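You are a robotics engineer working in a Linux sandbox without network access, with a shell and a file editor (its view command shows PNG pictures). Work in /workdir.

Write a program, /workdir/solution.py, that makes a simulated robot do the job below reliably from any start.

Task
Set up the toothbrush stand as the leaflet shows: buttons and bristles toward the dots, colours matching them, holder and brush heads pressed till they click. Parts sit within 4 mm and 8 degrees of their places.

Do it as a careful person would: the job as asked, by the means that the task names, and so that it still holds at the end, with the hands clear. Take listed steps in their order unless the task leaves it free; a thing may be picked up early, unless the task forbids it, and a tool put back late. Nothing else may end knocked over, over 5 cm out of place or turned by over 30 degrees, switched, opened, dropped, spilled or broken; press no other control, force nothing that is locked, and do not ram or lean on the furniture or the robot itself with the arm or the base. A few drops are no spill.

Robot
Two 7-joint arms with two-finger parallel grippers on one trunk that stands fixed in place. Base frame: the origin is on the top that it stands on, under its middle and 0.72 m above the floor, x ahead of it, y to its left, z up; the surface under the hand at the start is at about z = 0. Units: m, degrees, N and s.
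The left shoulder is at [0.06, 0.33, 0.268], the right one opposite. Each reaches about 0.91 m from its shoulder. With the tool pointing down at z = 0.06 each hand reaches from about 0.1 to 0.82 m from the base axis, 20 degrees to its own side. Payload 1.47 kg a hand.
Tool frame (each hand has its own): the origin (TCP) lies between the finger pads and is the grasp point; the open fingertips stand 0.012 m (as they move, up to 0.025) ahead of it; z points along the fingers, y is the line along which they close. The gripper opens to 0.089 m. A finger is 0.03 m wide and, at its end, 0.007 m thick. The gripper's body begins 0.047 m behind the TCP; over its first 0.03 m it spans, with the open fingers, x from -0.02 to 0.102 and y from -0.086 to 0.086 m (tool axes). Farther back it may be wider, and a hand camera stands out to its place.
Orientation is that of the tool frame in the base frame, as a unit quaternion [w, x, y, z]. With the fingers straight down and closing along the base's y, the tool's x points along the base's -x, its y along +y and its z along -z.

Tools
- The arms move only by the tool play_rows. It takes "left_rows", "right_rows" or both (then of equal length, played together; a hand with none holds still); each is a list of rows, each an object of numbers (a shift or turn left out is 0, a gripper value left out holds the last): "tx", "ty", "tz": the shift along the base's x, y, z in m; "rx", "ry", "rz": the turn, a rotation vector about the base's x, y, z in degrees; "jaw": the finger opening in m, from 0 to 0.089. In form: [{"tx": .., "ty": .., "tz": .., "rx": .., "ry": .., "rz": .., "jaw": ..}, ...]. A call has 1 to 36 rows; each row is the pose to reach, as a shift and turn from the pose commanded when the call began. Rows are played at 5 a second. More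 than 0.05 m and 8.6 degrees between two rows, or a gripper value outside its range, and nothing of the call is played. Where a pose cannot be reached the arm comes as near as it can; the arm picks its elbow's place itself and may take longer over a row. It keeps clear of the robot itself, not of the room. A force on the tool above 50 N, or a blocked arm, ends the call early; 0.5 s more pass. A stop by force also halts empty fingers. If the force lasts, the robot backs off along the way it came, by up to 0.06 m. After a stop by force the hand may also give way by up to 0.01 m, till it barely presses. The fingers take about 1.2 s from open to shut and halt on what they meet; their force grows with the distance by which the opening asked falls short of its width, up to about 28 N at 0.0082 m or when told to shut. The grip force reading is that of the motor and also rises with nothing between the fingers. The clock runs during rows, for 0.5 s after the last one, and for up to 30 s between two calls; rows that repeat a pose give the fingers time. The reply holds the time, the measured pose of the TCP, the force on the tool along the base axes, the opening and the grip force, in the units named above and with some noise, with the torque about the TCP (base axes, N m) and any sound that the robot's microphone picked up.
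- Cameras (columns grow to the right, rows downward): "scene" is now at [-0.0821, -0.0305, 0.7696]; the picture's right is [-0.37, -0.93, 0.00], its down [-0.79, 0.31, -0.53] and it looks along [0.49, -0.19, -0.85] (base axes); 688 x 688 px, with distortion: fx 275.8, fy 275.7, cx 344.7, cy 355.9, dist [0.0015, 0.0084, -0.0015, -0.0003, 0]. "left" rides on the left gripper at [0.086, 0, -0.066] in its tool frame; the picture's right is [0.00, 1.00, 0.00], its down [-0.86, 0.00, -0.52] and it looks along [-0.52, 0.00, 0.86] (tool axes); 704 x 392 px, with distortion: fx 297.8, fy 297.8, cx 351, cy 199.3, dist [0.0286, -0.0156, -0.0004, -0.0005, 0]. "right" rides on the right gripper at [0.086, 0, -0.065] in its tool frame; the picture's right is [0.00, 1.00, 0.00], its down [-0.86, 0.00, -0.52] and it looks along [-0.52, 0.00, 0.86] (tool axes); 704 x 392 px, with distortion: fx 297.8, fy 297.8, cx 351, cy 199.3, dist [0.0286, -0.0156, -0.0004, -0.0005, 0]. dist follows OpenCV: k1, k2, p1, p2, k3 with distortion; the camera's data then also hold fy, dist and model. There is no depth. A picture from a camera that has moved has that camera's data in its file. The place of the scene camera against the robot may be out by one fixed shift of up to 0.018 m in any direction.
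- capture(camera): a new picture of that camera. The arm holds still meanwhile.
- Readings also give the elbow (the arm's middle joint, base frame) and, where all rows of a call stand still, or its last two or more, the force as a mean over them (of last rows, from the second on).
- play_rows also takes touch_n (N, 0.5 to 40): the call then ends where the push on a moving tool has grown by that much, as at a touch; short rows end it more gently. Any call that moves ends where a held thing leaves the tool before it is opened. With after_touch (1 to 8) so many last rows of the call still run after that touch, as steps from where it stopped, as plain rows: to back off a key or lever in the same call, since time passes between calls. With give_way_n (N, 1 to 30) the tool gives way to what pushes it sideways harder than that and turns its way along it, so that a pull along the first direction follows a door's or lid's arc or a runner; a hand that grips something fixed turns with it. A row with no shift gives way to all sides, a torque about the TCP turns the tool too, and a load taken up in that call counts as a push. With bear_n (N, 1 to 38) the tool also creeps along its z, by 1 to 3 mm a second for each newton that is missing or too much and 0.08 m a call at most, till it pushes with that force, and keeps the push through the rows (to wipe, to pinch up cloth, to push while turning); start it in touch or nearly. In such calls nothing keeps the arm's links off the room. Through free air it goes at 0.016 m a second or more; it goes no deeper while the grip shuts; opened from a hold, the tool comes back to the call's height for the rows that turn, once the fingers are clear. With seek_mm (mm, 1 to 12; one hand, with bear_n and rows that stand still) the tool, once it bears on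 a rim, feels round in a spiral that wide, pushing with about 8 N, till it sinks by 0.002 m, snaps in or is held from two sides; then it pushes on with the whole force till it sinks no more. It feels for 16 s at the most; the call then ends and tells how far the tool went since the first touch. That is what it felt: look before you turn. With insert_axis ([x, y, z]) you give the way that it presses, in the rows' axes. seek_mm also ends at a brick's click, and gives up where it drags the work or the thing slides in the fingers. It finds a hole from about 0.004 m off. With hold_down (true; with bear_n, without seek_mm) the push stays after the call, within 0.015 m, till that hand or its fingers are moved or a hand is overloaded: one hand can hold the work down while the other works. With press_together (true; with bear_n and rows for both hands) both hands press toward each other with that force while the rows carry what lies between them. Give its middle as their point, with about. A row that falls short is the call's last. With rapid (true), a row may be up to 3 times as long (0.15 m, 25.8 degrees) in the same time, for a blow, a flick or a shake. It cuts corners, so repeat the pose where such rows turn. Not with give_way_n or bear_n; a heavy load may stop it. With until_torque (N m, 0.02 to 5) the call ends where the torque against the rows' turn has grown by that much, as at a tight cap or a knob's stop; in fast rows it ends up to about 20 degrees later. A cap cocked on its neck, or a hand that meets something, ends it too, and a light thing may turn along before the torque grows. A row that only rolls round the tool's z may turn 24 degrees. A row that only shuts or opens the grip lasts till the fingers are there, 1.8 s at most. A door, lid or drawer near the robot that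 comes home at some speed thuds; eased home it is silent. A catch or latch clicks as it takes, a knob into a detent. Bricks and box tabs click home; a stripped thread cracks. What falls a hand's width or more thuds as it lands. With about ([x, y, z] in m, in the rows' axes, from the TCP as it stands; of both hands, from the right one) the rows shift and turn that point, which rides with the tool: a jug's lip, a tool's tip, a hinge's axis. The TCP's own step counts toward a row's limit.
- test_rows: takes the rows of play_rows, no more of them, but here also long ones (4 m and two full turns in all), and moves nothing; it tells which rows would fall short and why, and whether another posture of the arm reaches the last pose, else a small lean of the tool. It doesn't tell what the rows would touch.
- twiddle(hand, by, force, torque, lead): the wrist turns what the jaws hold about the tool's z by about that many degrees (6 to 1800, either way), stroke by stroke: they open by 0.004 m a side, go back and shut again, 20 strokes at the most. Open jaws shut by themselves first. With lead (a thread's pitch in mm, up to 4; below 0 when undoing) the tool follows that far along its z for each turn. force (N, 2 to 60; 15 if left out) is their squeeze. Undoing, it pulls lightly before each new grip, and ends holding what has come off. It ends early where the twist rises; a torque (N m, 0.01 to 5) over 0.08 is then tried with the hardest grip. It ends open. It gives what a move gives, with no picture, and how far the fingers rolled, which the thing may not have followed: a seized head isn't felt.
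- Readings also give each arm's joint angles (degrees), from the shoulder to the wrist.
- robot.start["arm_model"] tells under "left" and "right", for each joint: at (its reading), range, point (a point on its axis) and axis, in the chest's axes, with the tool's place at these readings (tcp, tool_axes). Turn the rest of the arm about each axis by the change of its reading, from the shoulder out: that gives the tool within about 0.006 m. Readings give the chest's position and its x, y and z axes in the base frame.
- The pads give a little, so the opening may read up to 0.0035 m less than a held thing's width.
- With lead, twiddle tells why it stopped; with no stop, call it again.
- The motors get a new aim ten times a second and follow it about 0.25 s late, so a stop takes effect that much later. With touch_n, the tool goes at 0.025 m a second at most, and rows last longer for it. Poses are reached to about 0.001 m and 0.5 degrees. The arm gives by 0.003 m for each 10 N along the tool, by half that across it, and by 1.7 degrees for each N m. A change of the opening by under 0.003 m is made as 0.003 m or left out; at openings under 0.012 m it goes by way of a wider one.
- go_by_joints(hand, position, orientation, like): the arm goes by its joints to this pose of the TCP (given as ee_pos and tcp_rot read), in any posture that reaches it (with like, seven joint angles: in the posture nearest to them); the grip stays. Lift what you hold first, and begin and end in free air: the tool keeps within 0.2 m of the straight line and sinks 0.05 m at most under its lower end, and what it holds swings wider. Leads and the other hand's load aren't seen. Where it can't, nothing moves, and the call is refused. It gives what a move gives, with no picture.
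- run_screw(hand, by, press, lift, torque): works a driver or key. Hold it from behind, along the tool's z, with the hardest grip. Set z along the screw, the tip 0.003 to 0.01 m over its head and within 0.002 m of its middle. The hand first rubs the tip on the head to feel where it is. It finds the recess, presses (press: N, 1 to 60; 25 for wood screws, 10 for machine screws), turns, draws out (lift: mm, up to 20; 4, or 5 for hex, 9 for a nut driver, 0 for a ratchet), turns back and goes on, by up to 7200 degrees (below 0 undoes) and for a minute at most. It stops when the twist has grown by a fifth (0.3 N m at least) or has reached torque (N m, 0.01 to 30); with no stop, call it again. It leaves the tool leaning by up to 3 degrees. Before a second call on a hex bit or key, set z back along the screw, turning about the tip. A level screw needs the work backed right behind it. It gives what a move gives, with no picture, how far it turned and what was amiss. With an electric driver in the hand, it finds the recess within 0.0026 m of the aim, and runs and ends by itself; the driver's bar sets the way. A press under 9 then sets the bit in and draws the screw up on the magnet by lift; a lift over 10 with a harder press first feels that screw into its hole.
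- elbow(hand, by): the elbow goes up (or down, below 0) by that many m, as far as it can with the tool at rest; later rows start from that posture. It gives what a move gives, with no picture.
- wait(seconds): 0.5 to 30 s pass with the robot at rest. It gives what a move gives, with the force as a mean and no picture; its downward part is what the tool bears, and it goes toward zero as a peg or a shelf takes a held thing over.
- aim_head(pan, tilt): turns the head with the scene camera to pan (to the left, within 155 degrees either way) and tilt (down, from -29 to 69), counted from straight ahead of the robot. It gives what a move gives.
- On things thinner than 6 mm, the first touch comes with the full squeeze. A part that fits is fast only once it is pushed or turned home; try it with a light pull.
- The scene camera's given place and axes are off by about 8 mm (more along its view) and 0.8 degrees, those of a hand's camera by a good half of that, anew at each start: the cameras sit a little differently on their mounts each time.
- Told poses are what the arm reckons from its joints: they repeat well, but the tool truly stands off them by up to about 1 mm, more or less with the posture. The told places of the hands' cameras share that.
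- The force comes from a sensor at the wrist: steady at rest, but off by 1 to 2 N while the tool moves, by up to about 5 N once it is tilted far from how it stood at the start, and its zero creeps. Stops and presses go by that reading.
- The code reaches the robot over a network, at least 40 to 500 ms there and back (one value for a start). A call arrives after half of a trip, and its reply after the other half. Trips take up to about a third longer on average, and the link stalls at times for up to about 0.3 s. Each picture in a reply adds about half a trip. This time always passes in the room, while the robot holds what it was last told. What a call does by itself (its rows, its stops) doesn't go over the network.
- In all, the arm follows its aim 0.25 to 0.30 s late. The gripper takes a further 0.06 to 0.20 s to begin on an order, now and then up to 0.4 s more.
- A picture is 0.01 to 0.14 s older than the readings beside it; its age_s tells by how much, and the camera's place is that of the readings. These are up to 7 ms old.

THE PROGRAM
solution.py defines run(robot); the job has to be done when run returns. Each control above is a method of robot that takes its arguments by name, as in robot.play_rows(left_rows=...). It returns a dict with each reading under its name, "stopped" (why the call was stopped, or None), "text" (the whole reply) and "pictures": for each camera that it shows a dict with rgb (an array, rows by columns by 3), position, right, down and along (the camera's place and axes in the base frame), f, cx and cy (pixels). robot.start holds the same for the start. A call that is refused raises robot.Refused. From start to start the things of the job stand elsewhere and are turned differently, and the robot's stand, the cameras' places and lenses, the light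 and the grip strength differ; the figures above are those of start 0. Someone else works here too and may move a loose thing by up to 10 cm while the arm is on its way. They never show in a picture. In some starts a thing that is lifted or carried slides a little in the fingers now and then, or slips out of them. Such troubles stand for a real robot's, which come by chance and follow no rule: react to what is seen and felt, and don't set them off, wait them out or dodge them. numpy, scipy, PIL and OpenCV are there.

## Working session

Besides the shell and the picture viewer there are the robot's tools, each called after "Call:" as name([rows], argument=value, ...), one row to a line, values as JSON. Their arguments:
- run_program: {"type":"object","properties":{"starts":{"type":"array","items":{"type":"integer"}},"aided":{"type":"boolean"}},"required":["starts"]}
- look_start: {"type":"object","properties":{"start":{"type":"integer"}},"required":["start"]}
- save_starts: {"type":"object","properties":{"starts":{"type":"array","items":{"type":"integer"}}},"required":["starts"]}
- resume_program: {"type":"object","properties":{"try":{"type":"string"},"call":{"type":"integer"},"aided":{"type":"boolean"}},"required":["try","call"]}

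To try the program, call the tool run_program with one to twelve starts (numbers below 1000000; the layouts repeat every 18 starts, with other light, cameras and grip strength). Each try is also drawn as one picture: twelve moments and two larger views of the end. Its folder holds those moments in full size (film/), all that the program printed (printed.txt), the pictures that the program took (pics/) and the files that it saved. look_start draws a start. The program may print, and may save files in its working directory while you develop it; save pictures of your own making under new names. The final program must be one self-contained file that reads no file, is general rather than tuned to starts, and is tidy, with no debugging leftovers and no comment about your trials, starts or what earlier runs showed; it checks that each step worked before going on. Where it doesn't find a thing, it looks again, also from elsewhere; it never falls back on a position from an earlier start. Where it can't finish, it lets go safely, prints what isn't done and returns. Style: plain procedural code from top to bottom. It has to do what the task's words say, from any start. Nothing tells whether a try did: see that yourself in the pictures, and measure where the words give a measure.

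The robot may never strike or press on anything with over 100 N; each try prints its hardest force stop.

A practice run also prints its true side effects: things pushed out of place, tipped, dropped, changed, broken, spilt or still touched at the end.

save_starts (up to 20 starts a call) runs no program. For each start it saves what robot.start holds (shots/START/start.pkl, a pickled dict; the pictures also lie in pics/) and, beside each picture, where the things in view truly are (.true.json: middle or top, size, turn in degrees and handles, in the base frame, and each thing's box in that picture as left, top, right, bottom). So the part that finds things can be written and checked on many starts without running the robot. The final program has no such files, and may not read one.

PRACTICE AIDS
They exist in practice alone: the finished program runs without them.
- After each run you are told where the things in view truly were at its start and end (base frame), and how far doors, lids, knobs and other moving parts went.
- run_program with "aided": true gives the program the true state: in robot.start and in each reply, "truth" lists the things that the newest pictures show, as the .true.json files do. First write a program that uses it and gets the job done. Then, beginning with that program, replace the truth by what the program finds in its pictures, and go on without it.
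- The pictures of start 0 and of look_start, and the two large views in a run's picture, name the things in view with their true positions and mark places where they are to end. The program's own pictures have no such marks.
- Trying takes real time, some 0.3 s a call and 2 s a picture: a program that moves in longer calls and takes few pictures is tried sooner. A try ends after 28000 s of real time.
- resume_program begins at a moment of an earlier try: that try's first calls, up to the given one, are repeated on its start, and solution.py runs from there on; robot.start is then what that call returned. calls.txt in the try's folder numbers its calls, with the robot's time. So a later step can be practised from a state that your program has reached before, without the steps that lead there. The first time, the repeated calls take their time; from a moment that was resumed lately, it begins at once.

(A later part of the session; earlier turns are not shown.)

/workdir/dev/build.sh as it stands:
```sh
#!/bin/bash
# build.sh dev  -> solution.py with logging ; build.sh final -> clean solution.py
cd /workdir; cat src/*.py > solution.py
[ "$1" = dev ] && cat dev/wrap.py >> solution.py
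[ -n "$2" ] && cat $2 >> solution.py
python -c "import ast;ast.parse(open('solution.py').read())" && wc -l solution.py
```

```bash
cd /workdir; cat src/b_shapes.py src/c_vision.py
```

```text
# ---------------------------------------------------------------- the things and their shapes

def rounded(z, a, b, r, x=0, y=0, bulge=1):
    """A level outline from its height, half width, half depth, corner radius and middle, in mm."""
    rise = np.sin(np.radians(np.linspace(0, 90, 7))) ** (1 / bulge)
    u, v = a - min(r, a) * (1 - rise[::-1]), b - min(r, b) * (1 - rise)
    return np.c_[np.r_[u, -u[::-1], -u, u[::-1]] + x, np.r_[v, v[::-1], -v, -v[::-1]] + y, np.full(28, z)] / 1000


def solid(colours, *sections):
    """A convex piece that is spanned by level outlines."""
    points = np.vstack([rounded(*section) for section in sections])
    planes = np.unique(ConvexHull(points).equations.round(6), axis=0)
    return Record(colours=colours, points=points, planes=planes, facing=None)


def round_solid(colours, *sections):
    """A turned piece from heights and radii."""
    return solid(colours, *[(z, r, r, r) for z, r in sections])


def mark(colours, section, facing=LEVEL):
    """A flat patch, or the mouth of a hole, that shows from one side only."""
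    return Record(colours=colours, points=rounded(*section) @ facing.T, facing=facing[:, 2])


def disc(colours, z, r, x=0, y=0):
    return mark(colours, (z, r, r, r, x, y))


def solids(shape):
    return [piece for piece in shape if piece.facing is None]


def outside_by(piece, points):
    """About how far points lie outside of a piece; negative within it."""
    return (points @ piece.planes[:, :3].T + piece.planes[:, 3]).max(-1)


def corners(thing):
    return np.vstack([piece.points for piece in solids(thing.shape)])


DOTS = {"blue": -87, "red": -29, "yellow": 29, "purple": 87}        # each dot's place along the row

SHAPES = {
    "base": [solid("white", (0, 125, 66, 12.8), (26, 125, 66, 12.8)),
             disc("hollow", 26, 25.6, -78, 31), mark("hollow", (26, 53, 23.5, 4.8, 50, 31))]
    + [mark("hollow", (26, 15, 12.5, 8.3, x, -28)) for x in DOTS.values()]
    + [disc(colour, 26, 6.3, x, -53) for colour, x in DOTS.items()],
    "leaflet": [solid("white", (0, 210, 1, 0, 0, -95), (267, 210, 1, 0, 0, 51)),
                solid("", (3, 205, 90, 0), (255, 205, 1, 0, 0, 51))],
    "post": [round_solid("", (0, 52), (75, 52)), solid("", (60, 95, 32, 9, -50), (105, 95, 32, 9, -50)),
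             solid("", (105, 35, 25, 9, -45), (700, 40, 25, 9, -70))],
    "pedestal": [round_solid("", (0, 64), (12, 64)), round_solid("", (12, 58), (330, 58)),
                 solid("", (10, 30, 30, 9, -70), (60, 30, 30, 9, -70))],
    "hand": [solid("", (-320, 70, 70, 30), (-100, 95, 75, 30, 30), (-44, 80, 90, 30, 45), (30, 25, 65, 9))],
    "rack": [solid("wood", (0, 104.4, 49.5, 1), (8, 104.4, 49.5, 1))]
    + [solid("", (8, 2, 2, 2, x, y), (14, 2, 2, 2, x, y)) for x in (-84, -28, 28, 84) for y in (-30, 30)],
    "holder": [solid("green", (0, 52.5, 23, 6), (36, 52.5, 23, 6)),
               disc("hollow", 36, 15.2, -22), disc("hollow", 36, 12.1, 28)],
    "tube": [round_solid("teal", (0, 13.9), (21.9, 14.2)),
             solid("white", (21.9, 13.3, 14.3, 99), (39.6, 14.3, 12.5, 99)),
             solid("teal", (39.6, 14.3, 12.5, 99), (61, 16, 10.1, 99), (84.6, 18, 6.1, 99)),
             solid("white", (84.6, 18, 6.1, 99), (112.3, 20.6, 0.7, 99))],
    "timer": [round_solid("orange", (0, 11.3), (11.8, 11.3)), round_solid("", (11.8, 8), (63.2, 8)),
              round_solid("orange", (63.2, 11.3), (74, 11.3), (75, 10.3))],
    "tumbler": [round_solid("green", (0, 24.3), (74.8, 29.1)), disc("hollow", 74.8, 26)],
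    "handle": [solid("white", *[(z, 14.6 * size, 12.1 * size, 99, 0, 0, 1.5)
                                for z, size in ((0, 0.86), (3.5, 1), (76, 1), (101, 0.93), (115, 0.735))]),
               round_solid("any", (115, 2.1), (139.3, 2.1), (140, 1.4)),
               mark("hollow", (12, 6.5, 27, 0, 0, 57), turn("x", 90))],
    "head": [round_solid("white", (0, 7.45), (14.8, 6.55), (38, 3.35)), round_solid("white", (38, 3.35), (47.5, 2.7)),
             solid("white", (47.5, 5.4, 2.1, 1.2, 0, 1.7), (67, 5.4, 2.1, 1.2, 0, 1.7), (68, 4.6, 1.3, 0.8, 0, 1.7)),
             solid("teal blue white", (49.2, 4.2, 5.2, 0.5, 0, -5.6), (64.9, 4.2, 5.2, 0.5, 0, -5.6))],
}
for hue in DOTS:
    SHAPES[hue + " ring"] = [round_solid(hue, (0, 9.1), (8.1, 9.1)), disc("hollow", 8.1, 3.3)]
    SHAPES[hue + " cover"] = [solid(hue, (0, 8.2, 10.05, 3), (24.5, 8.2, 10.05, 3), (25.4, 7.3, 9.2, 3)),
                              mark("hollow", (0, 7, 8.8, 2), turn("x", 180))]


def new_thing(name, pose):
    return Record(name=name, kind=name.split()[-1], shape=SHAPES[name], pose=pose, host=None)


def named(name):
    return [thing for thing in state.things if thing.name == name]


def loose(name):
    return [thing for thing in named(name) if thing.host is None]


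def middle(thing):
    return put(thing.pose, (corners(thing).min(0) + corners(thing).max(0)) / 2)


def resting(name, side, leans=np.arange(-12, 12.1, 0.5)):
    """How a thing comes to lie, centred on the origin, when it falls on one of its sides."""
    points = corners(new_thing(name, STANDING))
    centre = (points.min(0) + points.max(0)) / 2
    axes = min([turn("y", lean) @ side for lean in leans], key=lambda axes: -((points - centre) @ axes[2]).min())
    return -axes @ centre - UP * ((points - centre) @ axes[2]).min(), axes


def on_side(*rolls):
    return [turn("y", 90) @ turn("z", roll) for roll in rolls]


UPSIDE_DOWN = [turn("y", 180)]
SIDES = {"holder": on_side(0, 90, 180, 270) + UPSIDE_DOWN, "tube": on_side(90), "timer": on_side(0),
         "tumbler": on_side(0) + UPSIDE_DOWN, "handle": on_side(0, 90, 180, 270), "head": on_side(0, 90, 180, 270),
         "ring": on_side(0), "cover": on_side(0, 90) + UPSIDE_DOWN}


def fallen_poses(name):
    return [resting(name, side) for side in SIDES.get(name.split()[-1], [])]


def leaning_poses(name):
    return [resting(name, rest[1], [lean]) for rest in fallen_poses(name) if abs(rest[1][2, 2]) < 0.5 for lean in (-50, -25, 30)]


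def box_corners(low, high):
    return np.array([[x, y, z] for x in (low[0], high[0]) for y in (low[1], high[1]) for z in (low[2], high[2])])


def fingertip(opening):
    """How far the fingertips stand ahead of the TCP: the fingers ride on a linkage."""
    return np.sqrt(0.055 ** 2 - (opening / 2 - 0.009) ** 2) - 0.030


def finger_boxes(opening):
    """Boxes (low corner, high corner) in the tool frame round both fingers and their links."""
    tip, pad = fingertip(opening), opening / 2
    boxes = []
    for half, outer, start, end in mm((15.5, 7, 17, 0), (15.5, 12.5, 40, 17), (17, 21, 50, 38), (17, 42, 75, 50)):
        boxes.append((np.array([-half, pad, tip - start]), np.array([half, pad + outer, tip - end])))
        boxes.append((np.array([-half, -pad - outer, tip - start]), np.array([half, -pad, tip - end])))
    return boxes

# ---------------------------------------------------------------- pictures and colours

CAMERA_AXES = np.array([[0, 1, 0], [-0.8556, 0, -0.5176], [-0.5176, 0, 0.8556]]).T
CAMERA = (mm(86.5, 0, -66.7), Rotation.from_matrix(CAMERA_AXES).as_matrix())
TABLE_SHADE = np.array([0.39, 0.48, 0.61])      # the table top's colour against white

# Each colour is a stretch in the plane (log red/green, log blue/yellow) of a white-balanced picture.
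HUES = {
    "white": ((0.01, -0.03), (-0.03, 0.05)), "table": ((-0.14, 0.20), (-0.22, 0.31)),
    "blue": ((-0.25, 0.47), (-0.60, 0.85)), "teal": ((-0.58, 0.36), (-1.20, 0.62)),
    "green": ((-0.24, 0.08), (-0.42, 0.13)), "purple": ((0.10, 0.30), (0.30, 0.45)),
    "red": ((0.42, -0.12), (1.30, -0.55)), "orange": ((0.38, -0.52), (0.60, -1.15)),
    "yellow": ((0.07, -0.58), (0.12, -1.20)), "wood": ((0.08, -0.19), (0.14, -0.38)),
}


def hue_tables():
    """For each colour, how much of each place in the colour plane belongs to it."""
    grid = np.stack(np.meshgrid(*[np.linspace(-1.6, 1.6, 256)] * 2, indexing="ij"), -1)
    gaps = []
    for start, end in np.array(list(HUES.values())):
        along = np.clip((grid - start) @ (end - start) / np.sum((end - start) ** 2), 0, 1)
        gaps.append(np.linalg.norm(grid - start - along[..., None] * (end - start), axis=-1))
    weights = np.exp(-(np.array(gaps) - np.min(gaps, 0)) / 0.03)
    return dict(zip(HUES, (weights / weights.sum(0)).astype(np.float32)))


HUE_TABLES = hue_tables()


def table_colour(rgb):
    pixels = rgb[::4, ::4].reshape(-1, 3).astype(float)
    red, green, blue = pixels.T
    bluish = (blue > 1.1 * red) & (blue > 0.98 * green) & (green > red) & (green > 50) & (green < 160)
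    return np.median(pixels[bluish], 0) if bluish.mean() > 0.1 else None


def likeness(view, pixels, colours):
    """How far (0 to 1) each pixel has one of these colours."""
    level = np.log((pixels + np.float32(8)) / (state.white[view.hand] + 8))
    red, green, blue = level[..., 0], level[..., 1], level[..., 2]
    light = (red + green + blue) / 3
    if colours == "black":
        return np.clip((-1.05 - light) / 0.25, 0, 1)
    cell = [np.clip((v + 1.6) * 80, 0, 255).astype(np.intp) for v in (red - green, blue - (red + green) / 2)]
    total = 0
    for name in colours.split():
        darkest = {"white": -1.35, "wood": -1.1, "table": -1.1}.get(name, -2.4)
        total = total + HUE_TABLES[name][cell[0], cell[1]] * np.clip((light - darkest) / 0.2 + 1, 0, 1)
    return total


def camera_pose(view):
    return chain(view.tool, state.mount[view.hand])


def project(view, points):
    """Pixel places of points; those behind the camera land far outside of the picture."""
    local = put(invert(camera_pose(view)), points)
    depth = np.maximum(local[..., 2], 1e-3)
    x, y = np.clip(local[..., 0] / depth, -1.7, 1.7), np.clip(local[..., 1] / depth, -1.2, 1.2)
    k1, k2, p1, p2 = view.dist[:4]
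    r2 = x * x + y * y
    grow = 1 + r2 * (k1 + k2 * r2)
    u = view.cx + view.fx * (x * grow + 2 * p1 * x * y + p2 * (r2 + 2 * x * x))
    v = view.cy + view.fy * (y * grow + p1 * (r2 + 2 * y * y) + 2 * p2 * x * y)
    return np.stack([u, v], -1)


def sample(image, places):
    places = places.astype(np.float32)
    return cv2.remap(image, places[..., 0], places[..., 1], cv2.INTER_LINEAR)


def new_view(hand, picture, position, opening):
    """A picture with the tool's pose and a mask of the pixels that the fingers leave free."""
    axes = np.array([picture["right"], picture["down"], picture["along"]]).T
    view = Record(
        hand=hand, rgb=np.ascontiguousarray(picture["rgb"]), opening=opening,
        tool=(np.array(position), Rotation.from_matrix(axes @ CAMERA[1].T).as_matrix()),
        fx=picture["f"], fy=picture["fy"], cx=picture["cx"], cy=picture["cy"], dist=picture["dist"])
    table = table_colour(view.rgb)
    if table is not None and len(state.tables[hand]) < 12:
        state.tables[hand].append(table)
        state.white[hand] = (np.median(state.tables[hand], 0) / TABLE_SHADE).astype(np.float32)
    mask_fingers(view)
    return view


def mask_fingers(view):
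    view.free = np.zeros(view.rgb.shape[:2], np.uint8)
    view.free[3:-3, 3:-3] = 1
    for low, high in finger_boxes(view.opening):
        outline = cv2.convexHull(np.round(project(view, put(view.tool, box_corners(low, high)))).astype(np.int32))
        cv2.fillConvexPoly(view.free, outline, 0)
    view.free = cv2.erode(view.free, np.ones((5, 5), np.uint8))


# ---------------------------------------------------------------- fitting shapes to pictures

def behind(piece, eye, points):
    """Which of these points a piece hides from the eye."""
    start = piece.planes[:, :3] @ eye + piece.planes[:, 3] + 3e-4
    rate = (points - eye) @ piece.planes[:, :3].T + 1e-12
    crossing = -start / rate
    return np.where(rate < 0, crossing, 0).max(1) < np.where(rate > 0, crossing, 1).min(1, initial=1)


def in_the_way(view, thing):
    """The other things that may hide some of this one."""
    eye = camera_pose(view)[0]

    def cone(other):
        rays = put(other.pose, corners(other)[::3]) - eye
        rays /= np.linalg.norm(rays, axis=1, keepdims=True)
        axis = rays.mean(0) / np.linalg.norm(rays.mean(0))
        return axis, np.arccos(min((rays @ axis).min(), 1))

    axis, spread = cone(thing)
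    near = []
    for other in state.things:
        other_axis, other_spread = cone(other)
        if other is not thing and np.arccos(min(axis @ other_axis, 1)) < spread + other_spread:
            near.append(other)
    return near


def in_sight(view, thing, points):
    """Which of these points on a thing neither the fingers nor other things hide."""
    eye, shown = camera_pose(view)[0], sample(view.free, project(view, points)[None])[0] > 0
    for other in in_the_way(view, thing):
        for piece in solids(other.shape):
            shown &= ~behind(piece, put(invert(other.pose), eye), put(invert(other.pose), points))
    return shown


def outlines(view, thing, others):
    """For each piece of a thing: the points of its outline that the camera sees, with their outward directions."""
    eye = camera_pose(view)[0]
    for piece in thing.shape:
        sight = put(invert(thing.pose), eye) - piece.points[0]
        if not piece.colours or piece.facing is not None and sight @ piece.facing < 0.2 * np.linalg.norm(sight):
            continue
        points = put(thing.pose, piece.points)
        places = project(view, points).astype(np.float32)
        order = cv2.convexHull(places, returnPoints=False)[:, 0]
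        sides = np.roll(places[order], -1, 0) - places[order]
        lengths = np.linalg.norm(sides, axis=1) + 1e-6
        ends = np.cumsum(lengths)
        count = int(np.clip(ends[-1] / 2.5, 8, 110))
        at = (np.arange(count) + 0.5) * ends[-1] / count
        side = np.searchsorted(ends, at)
        back = ((ends[side] - at) / lengths[side])[:, None]
        rim = back * points[order[side]] + (1 - back) * points[order[(side + 1) % len(order)]]
        spots = project(view, rim)
        shown = sample(view.free, spots[None])[0] > 0
        for other in [thing] + others:
            frame = invert(other.pose)
            for cover in solids(other.shape):
                if shown.any() and not (cover is piece and other is thing):
                    shown[shown] = ~behind(cover, put(frame, eye), put(frame, rim[shown]))
        if shown.any():
            yield piece, rim[shown], spots[shown], (sides[:, ::-1] * [1, -1] / lengths[:, None])[side[shown]]


def find_edges(view, piece, spots, normals, reach):
    """How far (pixels) along each normal the piece's edge lies in the picture, and how clear that edge is."""
    steps = np.arange(-reach - 8, reach + 3.01, 0.5)
    line = spots[:, None] + steps[:, None] * normals[:, None]
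    beside = 0.8 * normals[:, None, ::-1] * [1, -1]
    profile = sum(sample(view.rgb, line + k * beside).astype(np.float32) for k in (-1, 0, 1)) / 3

    def at(values, pixels=0):
        return values[:, 16 + int(2 * pixels):len(steps) - 6 + int(2 * pixels)]

    change = (at(profile, 0.5) - at(profile, -0.5)) * (200 / state.white[view.hand])
    slope, trust = np.linalg.norm(change, axis=-1), 0.6
    if piece.colours == "hollow":
        slope, trust = np.maximum(change.sum(-1), 0) / 3 ** 0.5, 1 - likeness(view, at(profile, 1), "black")
    elif piece.colours != "any":
        like = likeness(view, profile, piece.colours)
        inside = np.max([(at(like, -2) + at(like, -3)) / 2, 0.7 * at(like, -5), 0.5 * at(like, -8)], 0)
        trust = inside * (1 - 0.4 * (at(like, 2) + at(like, 3)))
    offsets = at(steps[None])[0]
    peak = np.zeros_like(slope, bool)
    peak[:, 1:-1] = (slope[:, 1:-1] >= slope[:, :-2]) & (slope[:, 1:-1] > slope[:, 2:])
    clear = np.minimum(slope / 12, 3) ** 0.7 * trust * peak * (slope > 3) * (sample(view.free, at(line)) > 0)
    best = np.clip(np.argmax(clear * np.exp(-0.5 * (offsets / reach) ** 2), 1), 1, len(offsets) - 2)
    rows = np.arange(len(spots))
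    before, top, after = (slope[rows, best + k] for k in (-1, 0, 1))
    fine = np.clip((before - after) / (2 * (before - 2 * top + after) - 1e-6), -0.5, 0.5)
    return offsets[best] + 0.5 * fine, np.clip(clear[rows, best] / 0.5 - 0.2, 0, 1)


def measure(view, thing, others, reach):
    """Outline points, how their pixels move outward per metre, the misses (pixels) and their weights."""
    found = [(rim, spots, normals, *find_edges(view, piece, spots, normals, reach))
             for piece, rim, spots, normals in outlines(view, thing, others)]
    if not found:
        return np.zeros((0, 3)), np.zeros((0, 3)), np.zeros(0), np.zeros(0)
    rim, spots, normals, miss, weight = map(np.concatenate, zip(*found))
    moved = project(view, rim[:, None] + 1e-4 * LEVEL) - spots[:, None]
    return rim, np.einsum("nij,nj->ni", moved, normals) / 1e-4, miss, weight


def lever(pose, points, rates):
    """How the outline's pixels move with a shift and a turn of the pose in its own axes."""
    return np.hstack([rates @ pose[1], np.cross(points - pose[0], rates) @ pose[1]])


def robust_step(rates, miss, weight, slack, pull, scale):
    """Least squares that discounts stray edges; each unknown is drawn toward pull, to within its slack."""
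    step = np.zeros(len(slack))
    for loose in (4, 2, 1, 1, 1):
        share = weight / (1 + ((miss - rates @ step) / (scale * loose)) ** 2) ** 2
        step = np.linalg.solve(rates.T * share @ rates + np.diag(slack ** -2.0), rates.T * share @ miss + pull / slack ** 2)
    return step


def riders(thing):
    """The parts that have been set on a thing, and those on them."""
    return [found for part in state.things if part.host is thing for found in [part] + riders(part)]


def place(thing, pose):
    """Gives a thing a new pose; what has been set on it goes along."""
    change = chain(pose, invert(thing.pose))
    for member in [thing] + riders(thing):
        position, axes = chain(change, member.pose)
        member.pose = position, Rotation.from_matrix(axes).as_matrix()


def fit(views, thing, slack, reaches=(6, 3, 2), axes=None):
    """Moves a thing, with its riders, till the outline meets the pictures; gives the share of it that does.

    slack: by how much it may give, as a shift (mm) and a turn (degrees) along the axes (its own, if none).
    """
    slack = np.r_[mm(*slack[:3]), np.radians(slack[3:])] + 1e-7
    sights = [(view, member, in_the_way(view, member)) for view in views for member in [thing] + riders(thing)]
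    gone, support = np.zeros(6), 0.0
    for reach in reaches:
        found = [measure(*sight, reach) for sight in sights]
        if sum(len(rim) for rim, *_ in found) < 8:
            return 0.0
        points, rates, miss, weight = map(np.concatenate, zip(*found))
        frame = thing.pose if axes is None else (thing.pose[0], axes)
        rates = lever(frame, points, rates)
        step = robust_step(rates, miss, weight, slack, -gone, reach / 2.5)
        place(thing, chain(nudged(frame, step), chain(invert(frame), thing.pose)))
        gone = gone + step
        support = float(np.mean(weight * (np.abs(miss - rates @ step) < 1)))
    return support


def refit(views, thing, slack, least, shifts=()):
    """Brings a thing's pose up to date, if the pictures show at least this share of its outline near there."""
    before, trials = thing.pose, []
    for shift, reaches in [(0, (3, 2, 2))] + [(shift, (9, 5, 3, 2)) for shift in shifts]:
        place(thing, shifted(before, shift))
        trials.append((fit(views, thing, slack, reaches, LEVEL) - 0.03 * len(reaches[3:]), thing.pose))
        if trials[-1][0] > 0.85:
            break
    support, pose = max(trials, key=lambda trial: trial[0])
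    place(thing, pose if support > least else before)
    return support > least


def share_in_view(view, thing):
    return sample(view.free, project(view, put(thing.pose, corners(thing)))[None]).mean()


def best_views(views, thing, count):
    """The views that show most of the thing from nearest by."""
    worth = [share_in_view(view, thing) ** 2 / distance(view.tool[0], thing.pose[0]) for view in views]
    return [views[k] for k in np.argsort(worth)[::-1][:count] if worth[k] > 0.1]


def calibrate(views, things, reaches):
    """Finds how the cameras truly sit on the hands, together with the poses of these things."""
    slack = np.r_[np.tile([0.005] * 3 + [0.01] * 3, 2), np.tile([0.01, 0.01, 1e-7, 1e-7, 1e-7, 0.1], len(things))]
    for reach in reaches:
        rows = []
        for view in views:
            for k, thing in enumerate(things):
                points, rates, miss, weight = measure(view, thing, in_the_way(view, thing), reach)
                block = np.zeros((len(miss), 2 + len(things), 6))
                block[:, HANDS.index(view.hand)] = -lever(camera_pose(view), points, rates)
                block[:, 2 + k] = lever(thing.pose, points, rates)
                rows.append((block.reshape(len(miss), len(slack)), miss, weight))
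        steps = robust_step(*map(np.concatenate, zip(*rows)), slack, 0 * slack, reach / 2.5).reshape(-1, 6)
        for hand, step in zip(HANDS, steps):
            state.mount[hand] = nudged(state.mount[hand], step)
        for thing, step in zip(things, steps[2:]):
            thing.pose = nudged(thing.pose, step)
    for view in views:
        mask_fingers(view)


# ---------------------------------------------------------------- searching the table

TRIAL_TURNS = {"base": [0, 180], "holder": [0, 180], "handle": range(0, 360, 60), "head": range(0, 360, 90),
               "tube": [0, 60, 120], "cover": [0, 60, 120]}


def colour_map(views, colours, points):
    """How well the views agree that there is something of these colours at each point."""
    if colours == "no table":
        return np.clip(1 - 6 * colour_map(views, "table", points), 0, 1)
    total, weights = np.zeros(points.shape[:-1]), 1.5
    for view in views:
        places = project(view, points)
        weight = sample(view.free, places) / np.sum((points - view.tool[0]) ** 2, -1).clip(0.04)
        total = total + weight * likeness(view, sample(view.rgb, places), colours)
        weights = weights + weight
    return (total / weights).astype(np.float32)


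def without_known(view):
    """The view with the known things painted over, as far as its pixels have their colours."""
    rgb, (eye, axes) = view.rgb.copy(), camera_pose(view)
    for thing, piece in [(thing, piece) for thing in state.things for piece in solids(thing.shape)]:
        points = put(thing.pose, np.linspace(piece.points, np.roll(piece.points, 28, 0), 8).reshape(-1, 3))
        places = np.round(project(view, points[(points - eye) @ axes[:, 2] > 0.02])).astype(np.int32)
        if len(places):
            covered = cv2.fillConvexPoly(np.zeros_like(view.free), cv2.convexHull(places), 1)
            covered = cv2.dilate(covered, np.ones((3, 3), np.uint8)) > 0
            covered[covered] = likeness(view, view.rgb[covered], piece.colours.replace("any", "") or "white") > 0.3
            rgb[covered] = TABLE_SHADE * state.white[view.hand]
    return Record(**dict(view.__dict__, rgb=rgb))


def level_grid(centre, radius, cell, z):
    steps = np.arange(-int(radius / cell), int(radius / cell) + 1) * cell
    x, y = np.meshgrid(centre[0] + steps, centre[1] + steps, indexing="ij")
    return np.dstack([x, y, np.full_like(x, z)]).astype(np.float32)


def likely_spots(views, thing, rest, centre, radius, count):
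    """Where, and turned how, a thing that rests like this matches the colours in the views best."""
    size = np.linalg.norm(put(rest, corners(thing))[:, :2], axis=1).max()
    cell = np.clip(size / 20, 0.0025, 0.008)
    yaws = np.arange(0, 360, 10 if size > 0.03 else 45)
    scores = layers = 0
    for piece in solids(thing.shape):
        low, high = np.sort(put(rest, piece.points)[:, 2])[[0, -1]]
        for z in np.linspace(low, high, 2 * int((high - low) / 0.04) + 3)[1::2] if piece.colours not in ("", "any") else []:
            stencil = put(invert(rest), level_grid((0, 0), size + 5 * cell, cell, z))
            inside = outside_by(piece, stencil) < cell / 2
            gap = np.min([outside_by(other, stencil) for other in solids(thing.shape)], 0)
            around = (gap > 1.5 * cell) & (gap < 4.5 * cell)
            kernel = (inside / inside.sum() - around / around.sum()).astype(np.float32)
            seen = colour_map(views, piece.colours, level_grid(centre, radius, cell, z))
            layers += 1
            turns = [cv2.getRotationMatrix2D([len(kernel) // 2] * 2, float(yaw), 1) for yaw in yaws]
            scores = scores + np.array([cv2.filter2D(seen, -1, cv2.warpAffine(kernel, t, kernel.shape)) for t in turns])
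    best, grid = scores.max(0), level_grid(centre, radius, cell, 0).astype(float)
    for _ in range(count):
        i, j = np.unravel_index(best.argmax(), best.shape)
        yield (grid[i, j], turn("z", yaws[scores[:, i, j].argmax()])), best[i, j] / layers
        best[np.linalg.norm(grid - grid[i, j], axis=-1) < max(0.015, size / 2)] = -9


def overlaps(thing):
    middles = put(thing.pose, np.array([piece.points.mean(0) for piece in solids(thing.shape)]))
    return any(outside_by(piece, put(invert(other.pose), middles)).min() < 0.001
               for other in state.things if other is not thing for piece in solids(other.shape))


def judged(views, thing, match, handicap=0.0):
    """The thing with its support: less unless two views show it, more where its holes and marks are seen too."""
    shape = [piece if piece.facing is not None else Record(**dict(piece.__dict__, colours="")) for piece in thing.shape]
    outline, marks = (fit(views, Record(shape=pieces, pose=thing.pose), (0,) * 6, (2,)) for pieces in (thing.shape, shape))
    points = put(thing.pose, corners(thing)[::3])
    shown = min(sum(in_sight(view, thing, points).mean() for view in views) / 1.4, 1)
    thing.support, thing.match = outline * (1 + 0.1 * marks) * shown * (points[:, 2].min() > -0.003) - handicap, match
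    return thing


def search(views, painted, name, rest, centre, radius, count):
    """Things of this name that the views may show resting like this near a place."""
    turns = TRIAL_TURNS.get(name.split()[-1], [0]) if abs(rest[1][2, 2]) > 0.9 else [0, 180]
    for spot, match in likely_spots(painted, new_thing(name, rest), rest, centre, radius, count):
        for yaw in turns if match > 0.1 else []:
            thing = new_thing(name, chain((spot[0], turn("z", yaw) @ spot[1]), rest))
            near = best_views(views, thing, 5)
            if near and not overlaps(thing):
                fit(near[:3], thing, (10, 10, 0, 0, 0, 30), (8, 5, 3), LEVEL)
                fit(near, thing, (5, 5, 0, 0, 0, 20), (3, 2), LEVEL)
                yield judged(near, thing, match)


def propped(views, flat):
    """The same thing, with leave to lean on others."""
    thing, near = new_thing(flat.name, flat.pose), best_views(views, flat, 5)
    for reaches in ((12, 9, 7, 5), (5, 4, 3), (3, 2, 2)):
        fit(near, thing, (10, 10, 10, 15, 15, 15), reaches)
    return judged(near, thing, flat.match, 0.12)
```

```bash
cd /workdir; bash dev/build.sh final; python - <<'E'
import ast,re,collections
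src=open('solution.py').read(); tree=ast.parse(src)
names=collections.Counter(n.id for n in ast.walk(tree) if isinstance(n,ast.Name) and isinstance(n.ctx,ast.Load))
top=[n.name for n in tree.body if isinstance(n,(ast.FunctionDef,ast.ClassDef))]
top+=[x.id for n in tree.body if isinstance(n,ast.Assign) for t in n.targets for x in ast.walk(t) if isinstance(x,ast.Name)]
print('unused top-level:',[t for t in top if not names[t]])
for f in ast.walk(tree):
    if isinstance(f,ast.FunctionDef):
        loads={n.id for n in ast.walk(f) if isinstance(n,ast.Name) and isinstance(n.ctx,ast.Load)}
        st={n.id for n in ast.walk(f) if isinstance(n,ast.Name) and isinstance(n.ctx,ast.Store)}|{a.arg for a in f.args.args}
        u=[s for s in st-loads if s!='_']
        if u: print(f.name,u)
print('longest line',max(map(len,src.splitlines())))
print(re.findall(r'open\(|truth|pickle|print\(.*',src))
E
rm -rf tmp/src_023; cp -r src tmp/src_023; md5sum solution.py
```

```text
1911 solution.py
unused top-level: ['run']
longest line 130
['print(trouble)', 'print(trouble)', 'print(trouble)', 'print(trouble)', 'print("The work can\'t go on:", trouble)', 'print("Not done: " + ", ".join(undone) if undone else "The toothbrush stand is set up.")']
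5ea8af8c3e2f61cb74d71188cf4c19eb  solution.py
```

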